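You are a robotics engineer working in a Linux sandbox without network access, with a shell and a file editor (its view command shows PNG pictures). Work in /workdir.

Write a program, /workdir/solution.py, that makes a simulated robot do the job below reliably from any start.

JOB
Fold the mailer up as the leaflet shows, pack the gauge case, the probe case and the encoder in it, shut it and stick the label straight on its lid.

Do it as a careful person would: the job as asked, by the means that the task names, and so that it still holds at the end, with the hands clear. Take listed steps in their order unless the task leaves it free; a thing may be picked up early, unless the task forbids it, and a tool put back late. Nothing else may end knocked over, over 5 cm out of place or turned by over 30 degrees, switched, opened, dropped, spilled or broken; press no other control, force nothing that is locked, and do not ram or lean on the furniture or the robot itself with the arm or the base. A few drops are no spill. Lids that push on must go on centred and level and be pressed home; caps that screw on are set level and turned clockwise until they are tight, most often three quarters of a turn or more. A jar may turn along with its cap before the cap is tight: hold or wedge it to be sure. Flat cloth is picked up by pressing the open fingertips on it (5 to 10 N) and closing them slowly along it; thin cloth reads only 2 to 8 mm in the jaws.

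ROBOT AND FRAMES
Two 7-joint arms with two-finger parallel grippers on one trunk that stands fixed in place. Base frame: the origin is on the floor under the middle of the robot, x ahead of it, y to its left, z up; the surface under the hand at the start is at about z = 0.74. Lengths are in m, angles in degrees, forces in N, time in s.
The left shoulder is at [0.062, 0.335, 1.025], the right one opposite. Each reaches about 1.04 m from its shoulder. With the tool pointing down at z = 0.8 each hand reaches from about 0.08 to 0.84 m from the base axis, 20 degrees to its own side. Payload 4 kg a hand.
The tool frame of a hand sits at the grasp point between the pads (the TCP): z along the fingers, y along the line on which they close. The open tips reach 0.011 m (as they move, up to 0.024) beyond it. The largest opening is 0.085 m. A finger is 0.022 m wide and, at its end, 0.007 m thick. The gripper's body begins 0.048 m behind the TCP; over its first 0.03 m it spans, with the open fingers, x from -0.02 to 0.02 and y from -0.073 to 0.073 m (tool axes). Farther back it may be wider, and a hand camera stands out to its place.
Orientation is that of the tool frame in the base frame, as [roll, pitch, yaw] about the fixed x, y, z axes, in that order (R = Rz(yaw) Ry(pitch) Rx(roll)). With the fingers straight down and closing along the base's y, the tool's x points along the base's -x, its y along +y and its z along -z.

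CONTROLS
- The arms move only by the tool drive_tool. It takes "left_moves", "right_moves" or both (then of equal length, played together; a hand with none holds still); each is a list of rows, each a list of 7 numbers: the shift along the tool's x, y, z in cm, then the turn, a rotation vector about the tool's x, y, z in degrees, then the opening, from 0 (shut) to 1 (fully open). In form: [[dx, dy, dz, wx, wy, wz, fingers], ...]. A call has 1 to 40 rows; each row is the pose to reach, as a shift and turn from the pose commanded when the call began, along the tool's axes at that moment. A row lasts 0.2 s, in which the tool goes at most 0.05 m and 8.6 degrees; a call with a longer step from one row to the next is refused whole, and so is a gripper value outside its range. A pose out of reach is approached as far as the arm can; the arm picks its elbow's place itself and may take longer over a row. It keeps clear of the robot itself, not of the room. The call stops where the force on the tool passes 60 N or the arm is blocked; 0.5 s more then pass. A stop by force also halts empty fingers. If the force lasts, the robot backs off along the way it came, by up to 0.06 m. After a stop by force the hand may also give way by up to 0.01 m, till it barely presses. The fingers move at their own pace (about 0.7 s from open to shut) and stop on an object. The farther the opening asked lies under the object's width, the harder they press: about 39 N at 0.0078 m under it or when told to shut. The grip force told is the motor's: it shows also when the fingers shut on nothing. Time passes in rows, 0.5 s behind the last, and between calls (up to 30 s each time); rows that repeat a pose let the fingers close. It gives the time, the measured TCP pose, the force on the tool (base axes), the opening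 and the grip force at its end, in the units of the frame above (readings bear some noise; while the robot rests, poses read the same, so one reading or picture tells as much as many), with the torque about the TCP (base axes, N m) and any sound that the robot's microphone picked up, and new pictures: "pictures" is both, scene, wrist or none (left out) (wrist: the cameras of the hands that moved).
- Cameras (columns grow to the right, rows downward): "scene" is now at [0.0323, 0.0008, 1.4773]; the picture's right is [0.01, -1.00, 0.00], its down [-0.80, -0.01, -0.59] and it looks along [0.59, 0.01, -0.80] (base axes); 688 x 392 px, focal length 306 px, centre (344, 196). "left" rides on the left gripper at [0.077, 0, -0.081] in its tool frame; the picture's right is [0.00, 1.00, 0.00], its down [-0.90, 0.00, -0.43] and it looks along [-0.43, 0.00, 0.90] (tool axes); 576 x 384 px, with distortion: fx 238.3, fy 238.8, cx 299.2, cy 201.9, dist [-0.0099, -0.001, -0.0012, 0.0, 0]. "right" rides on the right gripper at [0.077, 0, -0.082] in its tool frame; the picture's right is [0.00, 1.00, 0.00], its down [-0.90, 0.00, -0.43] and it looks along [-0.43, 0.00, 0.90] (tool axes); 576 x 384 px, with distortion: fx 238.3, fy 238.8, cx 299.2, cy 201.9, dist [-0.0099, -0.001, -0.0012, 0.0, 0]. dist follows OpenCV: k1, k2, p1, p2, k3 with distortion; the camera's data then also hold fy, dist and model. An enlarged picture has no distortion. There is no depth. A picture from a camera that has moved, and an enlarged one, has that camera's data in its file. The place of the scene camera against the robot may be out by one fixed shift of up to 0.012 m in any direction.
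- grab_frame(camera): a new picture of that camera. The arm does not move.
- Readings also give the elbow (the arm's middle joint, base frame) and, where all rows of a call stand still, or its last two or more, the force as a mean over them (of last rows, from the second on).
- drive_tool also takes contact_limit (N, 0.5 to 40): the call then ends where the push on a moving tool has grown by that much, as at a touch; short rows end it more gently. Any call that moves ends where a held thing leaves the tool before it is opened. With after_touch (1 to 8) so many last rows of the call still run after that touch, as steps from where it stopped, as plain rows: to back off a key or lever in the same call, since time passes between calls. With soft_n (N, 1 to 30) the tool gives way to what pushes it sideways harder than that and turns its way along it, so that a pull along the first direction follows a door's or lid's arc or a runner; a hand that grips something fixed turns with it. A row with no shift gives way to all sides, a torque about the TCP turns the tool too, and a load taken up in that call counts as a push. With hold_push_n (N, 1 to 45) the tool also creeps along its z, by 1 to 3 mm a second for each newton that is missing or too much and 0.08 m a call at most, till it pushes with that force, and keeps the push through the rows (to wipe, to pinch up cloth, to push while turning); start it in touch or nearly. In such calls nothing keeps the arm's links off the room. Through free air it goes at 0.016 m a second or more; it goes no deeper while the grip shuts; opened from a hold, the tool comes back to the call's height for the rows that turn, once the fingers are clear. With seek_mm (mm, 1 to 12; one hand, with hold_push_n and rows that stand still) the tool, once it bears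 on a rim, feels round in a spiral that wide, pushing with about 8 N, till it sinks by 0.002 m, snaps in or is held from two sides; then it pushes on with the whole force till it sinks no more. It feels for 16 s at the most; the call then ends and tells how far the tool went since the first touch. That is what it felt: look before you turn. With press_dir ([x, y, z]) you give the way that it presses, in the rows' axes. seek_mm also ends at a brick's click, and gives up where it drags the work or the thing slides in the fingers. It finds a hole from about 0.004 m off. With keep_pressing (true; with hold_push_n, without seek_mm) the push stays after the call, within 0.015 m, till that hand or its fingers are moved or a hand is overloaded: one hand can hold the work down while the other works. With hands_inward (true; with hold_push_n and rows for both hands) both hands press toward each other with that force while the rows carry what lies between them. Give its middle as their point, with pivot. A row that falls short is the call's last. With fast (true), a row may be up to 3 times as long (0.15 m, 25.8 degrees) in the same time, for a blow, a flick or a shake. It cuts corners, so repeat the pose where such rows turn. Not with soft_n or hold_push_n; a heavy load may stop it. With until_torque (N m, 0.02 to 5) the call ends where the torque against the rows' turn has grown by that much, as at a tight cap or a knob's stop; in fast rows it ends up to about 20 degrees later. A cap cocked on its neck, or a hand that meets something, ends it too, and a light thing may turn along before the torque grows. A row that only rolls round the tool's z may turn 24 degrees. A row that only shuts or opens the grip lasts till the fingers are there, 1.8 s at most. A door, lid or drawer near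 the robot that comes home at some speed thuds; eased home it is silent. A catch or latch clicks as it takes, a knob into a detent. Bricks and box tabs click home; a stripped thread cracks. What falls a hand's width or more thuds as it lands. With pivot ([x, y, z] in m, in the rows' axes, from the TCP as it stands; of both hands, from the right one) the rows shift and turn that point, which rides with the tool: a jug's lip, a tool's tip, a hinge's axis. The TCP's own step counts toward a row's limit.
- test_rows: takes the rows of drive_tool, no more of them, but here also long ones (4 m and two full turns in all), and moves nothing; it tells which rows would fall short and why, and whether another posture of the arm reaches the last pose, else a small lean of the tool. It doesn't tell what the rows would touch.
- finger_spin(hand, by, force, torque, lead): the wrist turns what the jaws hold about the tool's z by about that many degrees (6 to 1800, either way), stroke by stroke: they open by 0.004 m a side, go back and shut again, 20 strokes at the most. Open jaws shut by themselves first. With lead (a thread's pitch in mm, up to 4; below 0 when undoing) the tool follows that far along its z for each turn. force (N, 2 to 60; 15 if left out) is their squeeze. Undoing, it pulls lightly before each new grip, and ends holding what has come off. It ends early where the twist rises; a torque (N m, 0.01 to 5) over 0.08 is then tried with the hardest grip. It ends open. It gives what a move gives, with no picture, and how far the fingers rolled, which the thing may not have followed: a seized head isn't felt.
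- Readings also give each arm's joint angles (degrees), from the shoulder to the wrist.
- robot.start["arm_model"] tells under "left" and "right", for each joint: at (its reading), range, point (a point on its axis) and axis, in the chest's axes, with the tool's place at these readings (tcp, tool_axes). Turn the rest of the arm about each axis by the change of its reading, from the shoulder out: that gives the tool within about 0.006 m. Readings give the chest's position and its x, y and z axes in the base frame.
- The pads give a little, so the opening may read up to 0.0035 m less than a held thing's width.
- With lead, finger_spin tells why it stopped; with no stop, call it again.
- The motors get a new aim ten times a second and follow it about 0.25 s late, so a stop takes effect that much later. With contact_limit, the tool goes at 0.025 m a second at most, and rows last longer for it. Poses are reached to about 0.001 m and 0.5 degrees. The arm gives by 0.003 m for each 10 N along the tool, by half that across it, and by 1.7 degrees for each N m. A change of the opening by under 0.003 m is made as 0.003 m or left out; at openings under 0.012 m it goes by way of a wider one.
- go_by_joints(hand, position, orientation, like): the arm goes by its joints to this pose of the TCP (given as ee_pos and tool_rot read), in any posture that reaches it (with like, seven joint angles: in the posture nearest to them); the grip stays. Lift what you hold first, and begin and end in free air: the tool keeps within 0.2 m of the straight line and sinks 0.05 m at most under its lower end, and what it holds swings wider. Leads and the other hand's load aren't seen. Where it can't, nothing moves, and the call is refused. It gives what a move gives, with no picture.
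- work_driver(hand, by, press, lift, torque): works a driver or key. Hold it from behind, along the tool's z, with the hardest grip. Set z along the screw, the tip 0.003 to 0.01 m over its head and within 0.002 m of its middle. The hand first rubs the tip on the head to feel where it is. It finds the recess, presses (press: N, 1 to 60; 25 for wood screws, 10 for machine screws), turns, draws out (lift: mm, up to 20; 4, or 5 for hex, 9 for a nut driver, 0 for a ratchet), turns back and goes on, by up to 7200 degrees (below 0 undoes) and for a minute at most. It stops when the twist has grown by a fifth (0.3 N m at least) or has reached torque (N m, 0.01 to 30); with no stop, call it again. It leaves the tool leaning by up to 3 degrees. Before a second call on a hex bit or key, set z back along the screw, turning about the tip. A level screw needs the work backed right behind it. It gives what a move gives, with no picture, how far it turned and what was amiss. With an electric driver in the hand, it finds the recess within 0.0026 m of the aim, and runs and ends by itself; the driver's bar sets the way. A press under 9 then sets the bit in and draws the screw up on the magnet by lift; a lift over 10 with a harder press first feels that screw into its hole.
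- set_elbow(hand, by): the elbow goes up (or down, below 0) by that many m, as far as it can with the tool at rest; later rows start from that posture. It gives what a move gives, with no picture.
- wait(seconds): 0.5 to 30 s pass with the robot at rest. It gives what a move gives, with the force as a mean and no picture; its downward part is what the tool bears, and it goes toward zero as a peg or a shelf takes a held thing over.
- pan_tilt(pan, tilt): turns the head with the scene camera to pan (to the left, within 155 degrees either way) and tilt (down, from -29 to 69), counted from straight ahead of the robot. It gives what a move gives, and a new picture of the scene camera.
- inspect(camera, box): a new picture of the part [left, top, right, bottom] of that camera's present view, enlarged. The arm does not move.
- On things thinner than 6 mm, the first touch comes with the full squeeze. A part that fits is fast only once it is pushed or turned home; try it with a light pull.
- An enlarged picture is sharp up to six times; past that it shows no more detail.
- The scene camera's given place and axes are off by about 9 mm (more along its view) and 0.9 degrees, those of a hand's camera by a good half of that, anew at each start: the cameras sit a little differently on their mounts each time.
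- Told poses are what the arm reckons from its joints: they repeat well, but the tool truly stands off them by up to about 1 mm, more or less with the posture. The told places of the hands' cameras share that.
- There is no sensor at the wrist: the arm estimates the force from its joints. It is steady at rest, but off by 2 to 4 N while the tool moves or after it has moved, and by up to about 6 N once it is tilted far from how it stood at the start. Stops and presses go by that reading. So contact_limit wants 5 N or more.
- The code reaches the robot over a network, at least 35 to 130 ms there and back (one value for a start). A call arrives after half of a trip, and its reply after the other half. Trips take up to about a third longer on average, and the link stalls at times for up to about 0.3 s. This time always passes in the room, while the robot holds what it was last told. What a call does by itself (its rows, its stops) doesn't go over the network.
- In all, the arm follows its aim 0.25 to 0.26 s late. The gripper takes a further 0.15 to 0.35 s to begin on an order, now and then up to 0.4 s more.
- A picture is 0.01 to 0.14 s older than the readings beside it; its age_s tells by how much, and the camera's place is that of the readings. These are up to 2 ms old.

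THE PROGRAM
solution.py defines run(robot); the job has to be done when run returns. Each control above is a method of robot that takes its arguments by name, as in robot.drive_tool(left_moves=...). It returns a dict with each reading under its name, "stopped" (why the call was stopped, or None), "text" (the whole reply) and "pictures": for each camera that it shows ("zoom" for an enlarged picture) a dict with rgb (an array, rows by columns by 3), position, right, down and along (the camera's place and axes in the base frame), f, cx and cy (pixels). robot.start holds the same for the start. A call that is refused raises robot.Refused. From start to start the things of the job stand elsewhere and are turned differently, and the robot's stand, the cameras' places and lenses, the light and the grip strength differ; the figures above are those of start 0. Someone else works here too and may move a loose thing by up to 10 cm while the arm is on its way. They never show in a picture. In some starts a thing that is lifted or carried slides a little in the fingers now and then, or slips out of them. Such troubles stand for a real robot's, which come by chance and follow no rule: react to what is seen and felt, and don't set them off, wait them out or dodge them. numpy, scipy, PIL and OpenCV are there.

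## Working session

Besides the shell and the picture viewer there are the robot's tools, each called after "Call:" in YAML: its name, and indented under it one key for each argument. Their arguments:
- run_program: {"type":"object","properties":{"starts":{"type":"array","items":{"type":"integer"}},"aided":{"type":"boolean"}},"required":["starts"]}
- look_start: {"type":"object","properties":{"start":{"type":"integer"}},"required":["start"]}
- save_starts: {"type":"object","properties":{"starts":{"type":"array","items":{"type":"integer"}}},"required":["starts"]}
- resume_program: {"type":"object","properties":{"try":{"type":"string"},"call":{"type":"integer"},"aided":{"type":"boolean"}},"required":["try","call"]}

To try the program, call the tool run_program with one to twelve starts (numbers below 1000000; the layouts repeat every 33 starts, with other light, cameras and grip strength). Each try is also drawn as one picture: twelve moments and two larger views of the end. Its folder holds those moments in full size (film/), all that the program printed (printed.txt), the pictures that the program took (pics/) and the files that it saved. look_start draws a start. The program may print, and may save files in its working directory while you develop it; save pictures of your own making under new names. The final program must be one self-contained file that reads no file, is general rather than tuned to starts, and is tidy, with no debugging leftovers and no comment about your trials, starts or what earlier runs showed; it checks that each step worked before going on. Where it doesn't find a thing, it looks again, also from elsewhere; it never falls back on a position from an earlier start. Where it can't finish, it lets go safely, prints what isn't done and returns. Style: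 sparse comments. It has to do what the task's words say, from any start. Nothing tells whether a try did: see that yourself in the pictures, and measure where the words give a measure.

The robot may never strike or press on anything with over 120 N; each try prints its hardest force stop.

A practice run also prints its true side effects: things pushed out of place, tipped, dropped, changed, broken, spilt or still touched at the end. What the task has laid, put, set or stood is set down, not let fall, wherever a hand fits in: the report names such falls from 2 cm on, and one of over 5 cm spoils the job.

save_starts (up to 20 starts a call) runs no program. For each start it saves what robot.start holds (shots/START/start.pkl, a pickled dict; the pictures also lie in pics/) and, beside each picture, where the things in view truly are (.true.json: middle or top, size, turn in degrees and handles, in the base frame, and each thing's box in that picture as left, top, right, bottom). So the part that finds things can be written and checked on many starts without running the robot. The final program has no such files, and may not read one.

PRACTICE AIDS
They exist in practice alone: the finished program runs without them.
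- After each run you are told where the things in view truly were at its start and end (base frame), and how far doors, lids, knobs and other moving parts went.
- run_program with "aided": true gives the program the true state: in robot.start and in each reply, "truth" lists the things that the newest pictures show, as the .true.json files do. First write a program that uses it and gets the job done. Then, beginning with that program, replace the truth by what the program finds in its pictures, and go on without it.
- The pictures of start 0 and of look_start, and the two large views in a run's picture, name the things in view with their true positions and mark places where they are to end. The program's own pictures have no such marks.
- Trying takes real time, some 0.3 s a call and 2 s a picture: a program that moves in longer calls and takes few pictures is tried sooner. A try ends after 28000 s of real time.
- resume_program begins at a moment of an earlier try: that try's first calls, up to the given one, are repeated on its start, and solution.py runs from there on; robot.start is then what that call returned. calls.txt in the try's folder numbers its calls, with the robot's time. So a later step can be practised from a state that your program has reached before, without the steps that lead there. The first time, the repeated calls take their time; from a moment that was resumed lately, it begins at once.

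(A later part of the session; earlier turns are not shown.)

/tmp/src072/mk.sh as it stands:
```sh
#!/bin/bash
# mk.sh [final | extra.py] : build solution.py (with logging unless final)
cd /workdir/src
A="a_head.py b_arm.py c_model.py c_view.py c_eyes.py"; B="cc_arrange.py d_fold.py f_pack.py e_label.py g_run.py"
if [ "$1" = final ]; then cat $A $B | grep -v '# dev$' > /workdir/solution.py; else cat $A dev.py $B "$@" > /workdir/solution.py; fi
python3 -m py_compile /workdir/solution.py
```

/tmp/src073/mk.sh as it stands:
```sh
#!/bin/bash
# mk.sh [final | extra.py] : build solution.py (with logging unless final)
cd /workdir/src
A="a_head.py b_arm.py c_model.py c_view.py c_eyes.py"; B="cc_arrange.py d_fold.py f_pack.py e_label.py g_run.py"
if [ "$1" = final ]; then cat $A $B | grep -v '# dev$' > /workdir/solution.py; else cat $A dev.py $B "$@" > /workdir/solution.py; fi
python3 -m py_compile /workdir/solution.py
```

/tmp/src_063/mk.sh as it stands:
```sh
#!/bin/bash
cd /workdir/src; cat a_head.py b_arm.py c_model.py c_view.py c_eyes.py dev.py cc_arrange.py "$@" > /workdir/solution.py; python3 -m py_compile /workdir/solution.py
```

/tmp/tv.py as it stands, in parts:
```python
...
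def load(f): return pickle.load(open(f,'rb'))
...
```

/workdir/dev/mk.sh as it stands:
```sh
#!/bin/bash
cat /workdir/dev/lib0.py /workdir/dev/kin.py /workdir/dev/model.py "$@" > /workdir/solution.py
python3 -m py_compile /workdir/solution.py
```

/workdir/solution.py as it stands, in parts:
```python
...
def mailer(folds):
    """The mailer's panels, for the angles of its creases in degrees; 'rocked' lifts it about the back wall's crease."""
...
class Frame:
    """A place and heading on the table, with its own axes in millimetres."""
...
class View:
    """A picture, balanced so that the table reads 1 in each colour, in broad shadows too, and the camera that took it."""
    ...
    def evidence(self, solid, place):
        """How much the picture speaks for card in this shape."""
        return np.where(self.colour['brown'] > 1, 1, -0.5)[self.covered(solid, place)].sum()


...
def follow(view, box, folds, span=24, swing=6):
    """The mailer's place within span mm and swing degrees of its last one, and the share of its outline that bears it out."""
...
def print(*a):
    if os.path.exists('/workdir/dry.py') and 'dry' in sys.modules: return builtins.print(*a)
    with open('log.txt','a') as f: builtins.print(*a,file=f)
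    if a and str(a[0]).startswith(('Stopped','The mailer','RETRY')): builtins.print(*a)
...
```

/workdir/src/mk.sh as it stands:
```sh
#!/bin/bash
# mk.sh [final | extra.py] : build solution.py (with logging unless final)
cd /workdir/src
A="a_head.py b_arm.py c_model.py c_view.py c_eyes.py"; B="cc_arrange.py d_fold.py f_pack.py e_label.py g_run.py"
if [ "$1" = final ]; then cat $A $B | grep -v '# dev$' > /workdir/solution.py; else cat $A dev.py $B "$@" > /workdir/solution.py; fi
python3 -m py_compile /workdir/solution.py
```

```bash
cd /workdir/src; cat f_pack.py e_label.py g_run.py; cat /tmp/tt.py; cat ../sm.sh ../lg.sh
```

```text
class Packer:
    """Puts the things into the mailer with the left hand."""

    LEAN, LOW = 15, 28
    ROOM = [(0, -150), (-215, -150), (-215, 600), (0, 600)]

    def __init__(self, rig, eyes, arranger):
        self.rig, self.eyes, self.arranger = rig, eyes, arranger

    @property
    def box(self):
        return self.eyes.box

    @property
    def gate(self):
        """The place beside the mailer from which things are lifted into it."""
        return self.box.moved(-255, 0, 0)

    def holding(self, frame, gap, at=(0, 0, 0), turned=np.eye(3)):
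        """The pose that holds a thing which lies along the frame's Y, with the middle of its underside here."""
        return frame.tip(at + turned @ (0, 0, 7), turned @ lean(0, -self.LEAN, -Y), gap)

    def gripping(self, thing, *where):
        return shifted(self.holding(where[0], thing.width, *where[1:]), grip=(thing.width - 8) / 85)

    def grasp(self, thing, frame):
        return [self.holding(frame, thing.width + 28, at) for at in ((0, -12, 45), (0, 0, 0))]

    def carry(self, thing, frame):
        """The way, low over the table, to the gate."""
        twist = wrap(frame.yaw - self.gate.yaw - 70) + 70
        frames = [Frame(*frame.toward(self.gate, t).origin[:2], frame.yaw - t * twist) for t in np.linspace(0, 1, 5)]
        return [self.gripping(thing, frame, (0, 0, self.LOW)) for frame in frames]

    def entry(self, thing, ahead=0):
        """The way in under the tuck flap and down to its place, for a thing that lies this far ahead in the jaws."""
        rests = 3.5 + thing.width / 2 * abs(sin(thing.tilt))
        keys = [(-200, -40, 100, 4, 0), (-110, -52, 112, 8, 0), (0, -50, 112, 12, 0), (0, -8, 98, 12, 0), (0, 0, 72, 12, 0),
                (thing.slot * 0.3, 2, 45, 6, 0.6), (thing.slot * 0.9, 3, rests + 14, 0, 1), (thing.slot, 3, rests, 0, 1)]
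        return [self.gripping(thing, self.box, (x, y - ahead, z), turn(Y, tilt * thing.tilt) @ turn(X, pitch))
                for x, y, z, pitch, tilt in keys]

    def choose_end(self, thing, places, bearable):
        """The frame in which to take a thing, or None if it has to be slid to a better place first."""
        place, cover, chain = places[thing], self.arranger.cover, self.rig.chain['left']
        others = cover([other.outline(places[other]) for other in places if other is not thing])
        if ((cover([place.point(rectangle(40, thing.width + 60))]) & others).any()
                or (cover([thing.outline(place)]) & cover([self.box.point(self.ROOM)])).any()):
            return None
        frames = [Frame(*place.origin[:2], place.yaw + turned) for turned in (-90, 90)]
        paths = [[*self.grasp(thing, frame), *self.carry(thing, frame), *self.entry(thing)] for frame in frames]
        free_up_to = max(0.50, place.origin[1] + 0.085)
        costs = [chain.best([chain.resting(path[0]), *path])[0] if self.rig.leftmost(path) < free_up_to else np.inf
                 for path in paths]
        TRACE(self.rig, 'left', np.round(costs, 1))  # dev
        return frames[np.argmin(costs)] if min(costs) < bearable else None

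    def held(self, thing):
        return abs(self.rig.gap('left') - thing.width) < 4

    def take(self, thing, frame):
        """Bring a thing to the gate; returns how far ahead it lies in the jaws, or None if it isn't held well."""
        rig, (above, around), way = self.rig, self.grasp(thing, frame), self.carry(thing, frame)
        rig.approach('left', [above, around, *way, *self.entry(thing)], 0.90)
        if not rig.go('left', around, step=0.015, contact_limit=14):
            rig.go('left', self.gripping(thing, frame), dwell=4)
            TRACE(rig, 'left', f"gap {rig.gap('left')}")  # dev
            if self.held(thing):
                rig.go('left', *way, step=0.02)
            if self.held(thing):
                expected = self.gate.moved(0, 0, 90)
                seen = self.eyes.carried(thing, expected, self.LOW) or expected
                print('  carried', rig.gap('left'), off(self.gate, seen), SHARES[-1:], inframe(self.gate, thing.name))  # dev
                if expected.near(seen, 12, 8):
                    return self.gate.local(seen.origin)[1]
                rig.go('left', self.gripping(thing, self.gate), step=0.01, contact_limit=8)
        rig.grip('left', min(1.0, max(thing.width + 28, rig.gap('left') + 10) / 85), 3)
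        return None

    def stow(self, thing, ahead):
        rig, way, loose = self.rig, self.entry(thing, ahead), (thing.width + 7) / 85
        rig.go('left', *way[:-2], step=0.025)
        rig.go('left', *way[-2:], step=0.012, contact_limit=14)
        print('   stow', np.round(rig.force('left')), tipnow(rig, self.box, 'left'), rig.gap('left'))  # dev
        rig.grip('left', loose, 3)
        rig.go('left', shifted(way[-2], 0.004 * Z, loose), step=0.008)
        rig.go('left', *(shifted(pose, grip=loose) for pose in way[-3::-1]), step=0.025)

    def pack(self):
        self.rig.stand_clear()
        for number, thing in enumerate(THINGS):
            self.eyes.track()
            before = self.eyes.contents()
            for bearable in (2.5, 3, 4, 5, 5, 8, 8):
                places = self.eyes.things(THINGS[number:])
                print('  thing', tof(thing.name) and off(tof(thing.name), places[thing], 180), places[thing].origin[:2].round(3))  # dev
                frame = self.choose_end(thing, places, bearable)
                if frame is None:
                    self.arranger.slide(self.arranger.way_out(thing, places, [], [self.box.point(self.ROOM)], 0.62, 35)[1])
                elif (ahead := self.take(thing, frame)) is not None:
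                    self.stow(thing, ahead)
                self.rig.stand_clear('left')
                if self.eyes.contents() > before + 9:
                    print('  packed', round(before), round(self.eyes.contents()), inframe(self.box, thing.name))  # dev
                    break
            else:
                raise Failed(f'the {thing.name} could not be packed')
        self.eyes.track()


class Labeller:
    """Peels the label off its feeder by the front right corner and sticks it on the lid."""

    THIRD = 100 / 3
    ON_FEEDER, ON_LID = 75 * Z, 76 * Z

    def __init__(self, rig, eyes):
        self.rig, self.eyes = rig, eyes
        self.skew, self.camera, self.laying_bend = 0, 1, 45

    @property
    def goal(self):
        """The label's place on the lid, as the leaflet shows it."""
        return self.eyes.box.moved(20, 0, 0)

    def pinch(self, frame, middle, bend, roll=0, gap=0.0, back=0, clear=0):
        """The pose that holds the corner bent up, its fold line placed as for a label with this middle."""
        along = np.array([-sin(self.skew), cos(self.skew), 0])
        tip = np.array([5.5 + 11 * cos(self.skew), -10.5 - 11 * sin(self.skew), gap / 2 - clear]) - back * along
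        R = turn(Y, -roll) @ turn(X, -bend)
        return frame.tip(middle + (X - Y) * self.THIRD / 2 + R @ tip, R @ aim(along, self.camera * np.cross(along, Z)), gap)

    def peeling(self, label, bend):
        wide = min(85, 9 + (23 * sin(bend) + 6) / cos(bend))

        def scoop(risen, **options):
            lag = np.array([0, cos(bend) - cos(risen), sin(risen) - sin(bend)]) * self.THIRD
            return self.pinch(label, self.ON_FEEDER + lag, bend, gap=wide, **options)

        entry = [scoop(0, back=60, clear=7), scoop(0, clear=7)]
        take = [*(scoop(risen) for risen in np.linspace(0, bend, 6)),
                *(self.pinch(label, self.ON_FEEDER, bend, gap=gap) for gap in np.arange(0, wide - 4, 8)[::-1])]
        peel = [self.pinch(label, self.ON_FEEDER + (0, y, z), bend, roll) for y, z, roll in
                ((0, 1, 10), (0, 3, 20), (1, 12, 20), (5, 30, 15), (5, 60, 5), (0, 110, 0))]
        return entry, take, peel

    def sink(self, place, slope, above=0, **options):
        """The pose in which the label slopes down to the lid, with its far edge where it is to stay."""
        middle = self.ON_LID + 2 * self.THIRD * np.array([0, 1 - cos(slope), sin(slope)]) + above * Z
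        return self.pinch(place, middle, self.laying_bend, **options)

    def laying(self):
        return [self.sink(self.goal, 45, 30), self.sink(self.goal, 45), self.sink(self.goal, 0)]

    def transfer(self, lifted):
        return [lifted, *(self.rig.raised('right', pose, 0.97) for pose in (lifted, self.sink(self.goal, 45)))]

    def choose_grip(self, label):
        """Settle how to hold the corner; returns its bend and the way on to the lid, if one posture serves for both."""
        chain, options = self.rig.chain['right'], []
        for self.skew, self.camera in ((0, 1), (0, -1), (30, 1), (30, -1)):
            for self.laying_bend in (45, 52, 60):
                laying = chain.best(self.laying())[0]
                if laying < 1.5:
                    break
            for bend in (45, 58, 70):
                entry, take, peel = self.peeling(label, bend)
                taking, onward = [*entry, take[-1], peel[1], peel[-1]], self.transfer(peel[-1]) + self.laying()
                awkward, grip = (bend - 45) / 15 + self.skew / 30, (self.skew, self.camera, self.laying_bend)
                options += [(chain.best(taking + onward)[0] + awkward, grip, bend, onward),
                            (max(chain.best(taking)[0], laying) + awkward + 3, grip, bend, [])]
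        cost, (self.skew, self.camera, self.laying_bend), bend, onward = min(options, key=lambda option: option[0])
        TRACE(self.rig, 'right', (round(cost, 1), self.skew, self.camera, bend, self.laying_bend, len(onward)))  # dev
        return bend, onward

    def peel(self, label):
        rig = self.rig
        bend, onward = self.choose_grip(label)
        entry, take, peel = self.peeling(label, bend)
        rig.approach('right', entry + take + peel + onward, 0.92)
        if rig.go('right', entry[1], step=0.015, contact_limit=14):
            return rig.go('right', entry[0])
        lab(rig, 'in', label)  # dev
        rig.go('right', *take[:6], step=0.005)
        rig.go('right', *take[6:], dwell=4)
        lab(rig, 'shut', label)  # dev
        rig.go('right', *peel, step=0.008, swing=4)
        lab(rig, 'peeled', label)  # dev

    def take(self):
        """Peel the label and bring it over the lid, till the feeder is seen to be bare."""
        for _ in range(4):
            label = self.eyes.label_closely()
            print('label', tof('label') and off(tof('label'), label))  # dev
            self.peel(label)
            self.rig.approach('right', self.laying(), 0.97)
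            if not self.eyes.label_at(label):
                return
            print('RETRY label')  # dev
            self.rig.stand_clear('right')
        raise Failed('the label could not be peeled off')

    def lay(self):
        """Lower the label onto the lid and true it up; returns the place that the hand works to."""
        rig, goal, place = self.rig, self.goal, self.goal
        rig.go('right', self.sink(place, 45, 5), *(self.sink(place, slope) for slope in (45, 36, 27, 18)), step=0.006)
        for _ in range(4):
            seen = self.eyes.label_on_lid(goal, 18)
            print('  sloping', seen and off(goal, seen), SHARES[-1:], inframe(goal, 'label'))  # dev
            if seen is None:
                raise Failed('the label was lost on the way')
            if seen.near(goal, 2.5, 1):
                break
            place = goal.moved(*seen.local(place.origin)[:2], wrap(place.yaw - seen.yaw))
            rig.go('right', self.sink(place, 18), step=0.003, swing=2)
        rig.go('right', self.sink(place, 9), self.sink(place, 1), step=0.006)
        return place

    def rub_down(self, spots):
        rig, axes = self.rig, lean(-22, 0, -X)
        for x, y in spots:
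            touch = self.goal.tip(self.ON_LID + (self.THIRD * x + 10, self.THIRD * y, 4), axes)
            rig.go('left', shifted(rig.aimed['left'], 0.018 * Z), shifted(touch, 0.012 * Z), touch, step=0.012)
            rig.press('left', 10, 0.014)

    def stick(self):
        rig, place = self.rig, self.lay()
        lab(rig, 'laid', self.goal)  # dev
        self.rub_down([(0, 1), (-1, 1), (-1, 0), (-1, -1), (0, 0)])
        rig.go('right', *(self.sink(place, 1, gap=gap) for gap in (6, 12, 18)), dwell=3)
        rig.go('right', self.sink(place, 1, gap=18, back=35), step=0.005)
        aside = shifted(self.sink(place, 1, gap=18, back=60), place.axes @ (0.15, 0, 0.06))
        rig.go('right', rig.chain['right'].within_reach(aside))
        self.rub_down([(1, 1), (1, 0), (0, -1), (1, -1)])
        rig.go('left', shifted(rig.aimed['left'], 0.02 * Z), step=0.008)
        rig.stand_clear()
        self.eyes.track()
        seen = self.eyes.label_on_lid(self.goal)
        print('  stuck', seen and off(self.goal, seen), SHARES[-1:], inframe(box_from_truth(LAST['r']) or self.goal, 'label'))  # dev
        rig.stand_clear()
        if seen is None or not seen.near(self.goal, 15, 5):
            raise Failed('the label does not lie straight in its place')


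def let_go(rig):
    """Set down whatever is held, and take the hands away."""
    for hand in HAND.values():
        rig.ease(hand)
        if rig.gap(hand) > 20 and rig.state[hand + '_grip_force'] > 10:
            rig.go(hand, shifted(rig.aimed[hand], (TABLE + 0.02 - rig.aimed[hand][0][2]) * Z), step=0.01, contact_limit=8)
        rig.grip(hand, min(1.0, (rig.gap(hand) + 15) / 85), 4)
        rig.go(hand, shifted(rig.aimed[hand], -0.1 * rig.aimed[hand][1][:, 2]), step=0.01, contact_limit=15)
    rig.stand_clear()


def run(robot):
    rig = Rig(robot)
    eyes = Eyes(rig)
    arranger, folder, labeller = Arranger(rig, eyes), Folder(rig, eyes), Labeller(rig, eyes)
    steps = [('lay the blank ready', (rig.draw_elbow_in, rig.stand_clear, eyes.calibrate, arranger.prepare)),
             ('fold the mailer', (folder.fold_tray, folder.fold_lid)),
             ('pack the three things', (Packer(rig, eyes, arranger).pack,)),
             ('shut the lid', (folder.shut,)),
             ('stick the label on', (labeller.take, labeller.stick))]
    for number, (_, parts) in enumerate(steps):
        try:
            for part in parts:
                part()
        except (Failed, robot.Refused) as trouble:
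            FAILED(rig, eyes, trouble)  # dev
            print(f'Stopped: {trouble}. Not done: {", ".join(name for name, _ in steps[number:])}.')
            with suppress(Failed, robot.Refused):
                let_go(rig)
            return
    print('The mailer is folded, packed, shut and labelled.')
# tracker regression on saved pictures: uses the next picture's folds (what was accepted) and the truth
import pickle,cv2,numpy as np,importlib.util,glob,sys,collections,os
spec=importlib.util.spec_from_file_location('s',os.environ.get('SOL','/workdir/solution.py')); S=importlib.util.module_from_spec(spec); spec.loader.exec_module(S)
cv2.setNumThreads(1)
for run in sys.argv[1:]:
  D=[pickle.load(open(f,'rb')) for f in sorted(glob.glob(f'runs/{run}/d*.pkl'))]; A=[]; ev=[]
  for d,n in zip(D,D[1:]):
    if d['tag'] not in('hold','fold_tray','fold_lid','pack','shut','stick') or d['cam']!='scene': continue
    v=S.View(d['zoom'],d['errors']['scene']); B=S.Frame(*d['box']); folds=n['folds'] if n['tag']!='hold' else {**n['folds'],**({} if 'rocked' not in n['folds'] or n['folds']['rocked'] or 'lid' in n['folds'] else {'rocked':21,'back':21})} if d['tag']!='hold' else d['folds']
    if d['tag']=='hold': folds=d['folds']
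    b,sh=S.follow(v,B,folds); T=S.box_from_truth({'truth':list(d['truth'].values())})
    if folds!=d['folds']: ev.append(int(v.evidence(S.mailer(folds),b)-v.evidence(S.mailer(d['folds']),b)))
    if T and not folds.get('rocked'): e=S.off(T,b); A.append([sh,np.hypot(*e[:2]),abs(e[2])])
  A=np.array(A); print(run,len(A),'share',np.percentile(A[:,0],[0,50]).round(2),'mm',np.percentile(A[:,1],[50,100]).round(1),'deg',A[:,2].max(),sorted(ev)[:5])
#!/bin/bash
# sm.sh run : only the notable log lines of each start
for d in /workdir/runs/$1_start*; do s=${d##*start}; echo "== $s"; /workdir/lg.sh $1 $s 1 ${2:-150} | grep -E "elbow|RETRY|FAILED|Stopped|stopped|refused|missed|latch| tip |carried|packed|stuck|sloping|lid angle|^label|> r \(\(|The mailer|gap [0-9]" | grep -v "> l gap [345][0-9]\|row 1[123] (.* hand): the held" | tr '\n' '|' | sed 's/| */| /g; s/stopped in //g' | sed "s/packed[^|]*|//g; s/carried[^|]*|//g; s/lid angle 90[^|]*|//; s/[a-z]* tip \([0-9.]*\)[^|]*|/\1/g; s/The mailer.*//; s/(.....\? hand)//g; s/latch 0 2 [^|]*|/L /g; s/> . row [23] : the held[^|]*|//g; s/sloping[^|]*|/S /g; s/  */ /g"; echo; done
#!/bin/bash
# lg.sh run start [from] : compact log
grep -v "> . direct\|> . by joints\|> . None" runs/$1_start$2/log.txt | sed 's/np.float64//g; s/array//g; s/  */ /g; s/, /,/g; s/\.0\b//g' | cut -c1-${4:-170} | tail -n +${3:-1}
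```

```bash
cd /workdir; src/mk.sh; cat > /tmp/t9.py <<'EOF'
import pickle,cv2,numpy as np,importlib.util,glob,sys,os
spec=importlib.util.spec_from_file_location('s','/workdir/solution.py'); S=importlib.util.module_from_spec(spec); spec.loader.exec_module(S)
cv2.setNumThreads(1)
for run in sorted(glob.glob('runs/079_start*'))+sorted(glob.glob('runs/072_start*'))+sorted(glob.glob('runs/071_start*')):
  for f in sorted(glob.glob(run+'/d*.pkl')):
    d=pickle.load(open(f,'rb'))
    if d['tag']=='fold_tray' and d['folds']=={'front':38}:
        v=S.View(d['zoom'],d['errors']['scene']); B=S.Frame(*d['box'])
        states=[{'front':38,'rocked':21,'back':21},{'front':38,'back':23},{'front':38}]
        for number,folds in enumerate(states):
            box,share=S.follow(v,B,folds); ev=[v.evidence(S.mailer(s),box) for s in states[number:]]
            if ev[0]>max(ev)-200: break
        T=d['truth']
        print(f,number,round(share,2),[int(ev[0]-e) for e in ev[1:]],T.get('mailer',{}).get('tilt'),T.get('mailer back wall',{}).get('now'))
EOF
python3 /tmp/t9.py; awk 'length>130' solution.py | grep -v "# dev" | wc -l
```

```text
runs/079_start28/d032.pkl 1 0.72 [9409] 0 None
runs/079_start35/d020.pkl 0 0.82 [23642, 16280] 26 None
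runs/079_start50/d030.pkl 0 0.74 [20653, 14434] 26 None
runs/079_start51/d023.pkl 0 0.8 [22372, 15873] 28 None
runs/079_start53/d030.pkl 0 0.81 [22942, 15834] 26 None
runs/079_start57/d022.pkl 0 0.78 [20737, 14499] 27 None
runs/072_start40/d024.pkl 0 0.83 [23883, 16614] 26 None
runs/072_start42/d022.pkl 0 0.82 [23788, 16774] 26 None
runs/072_start46/d020.pkl 0 0.76 [20810, 14502] 26 None
runs/072_start49/d024.pkl 0 0.74 [20989, 14782] 26 None
runs/071_start17/d030.pkl 0 0.75 [20553, 14191] 26 None
runs/071_start19/d020.pkl 0 0.81 [21870, 15665] 28 None
runs/071_start4/d020.pkl 0 0.74 [21150, 14698] 26 None
runs/071_start6/d022.pkl 0 0.82 [24359, 16827] 26 None
11
```

```bash
cd /workdir; src/mk.sh final; awk 'length>130' solution.py; grep -n "dev\|TRACE\|SHARES\|FITTED\|STEP" solution.py; python3 -m pyflakes solution.py 2>&1 | head; wc solution.py; grep -n "def track" -A6 sweep.py dry.py; src/mk.sh
```

```text
python3.13: No module named pyflakes
 1695 10153 85568 solution.py
sweep.py:32:def track(s,ex=()):
sweep.py-33-    W['box']=W['box'].moved(*W['g'].normal(0,[1,1,.4])); s.note(W['box'],{**s.folds,**dict(ex)}); return True
sweep.py-34-E_.track=track; E_.carried=lambda *a:None; E_.contents=lambda s:20*W['packed']
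sweep.py-35-def la(s): s.rig.approach('left',[s.box.tip((-107,0,208),S.lean(-35,0,-S.X))],.98); return 90
sweep.py-36-def lo(s,p,slope=0): s.rig.approach('left',[p.tip((0,20,175),S.lean(-22,0,-S.X))],.95); return p
sweep.py-37-E_.lid_angle=la; E_.label_on_lid=lo
sweep.py-38-def after(cls,name,fn):
```

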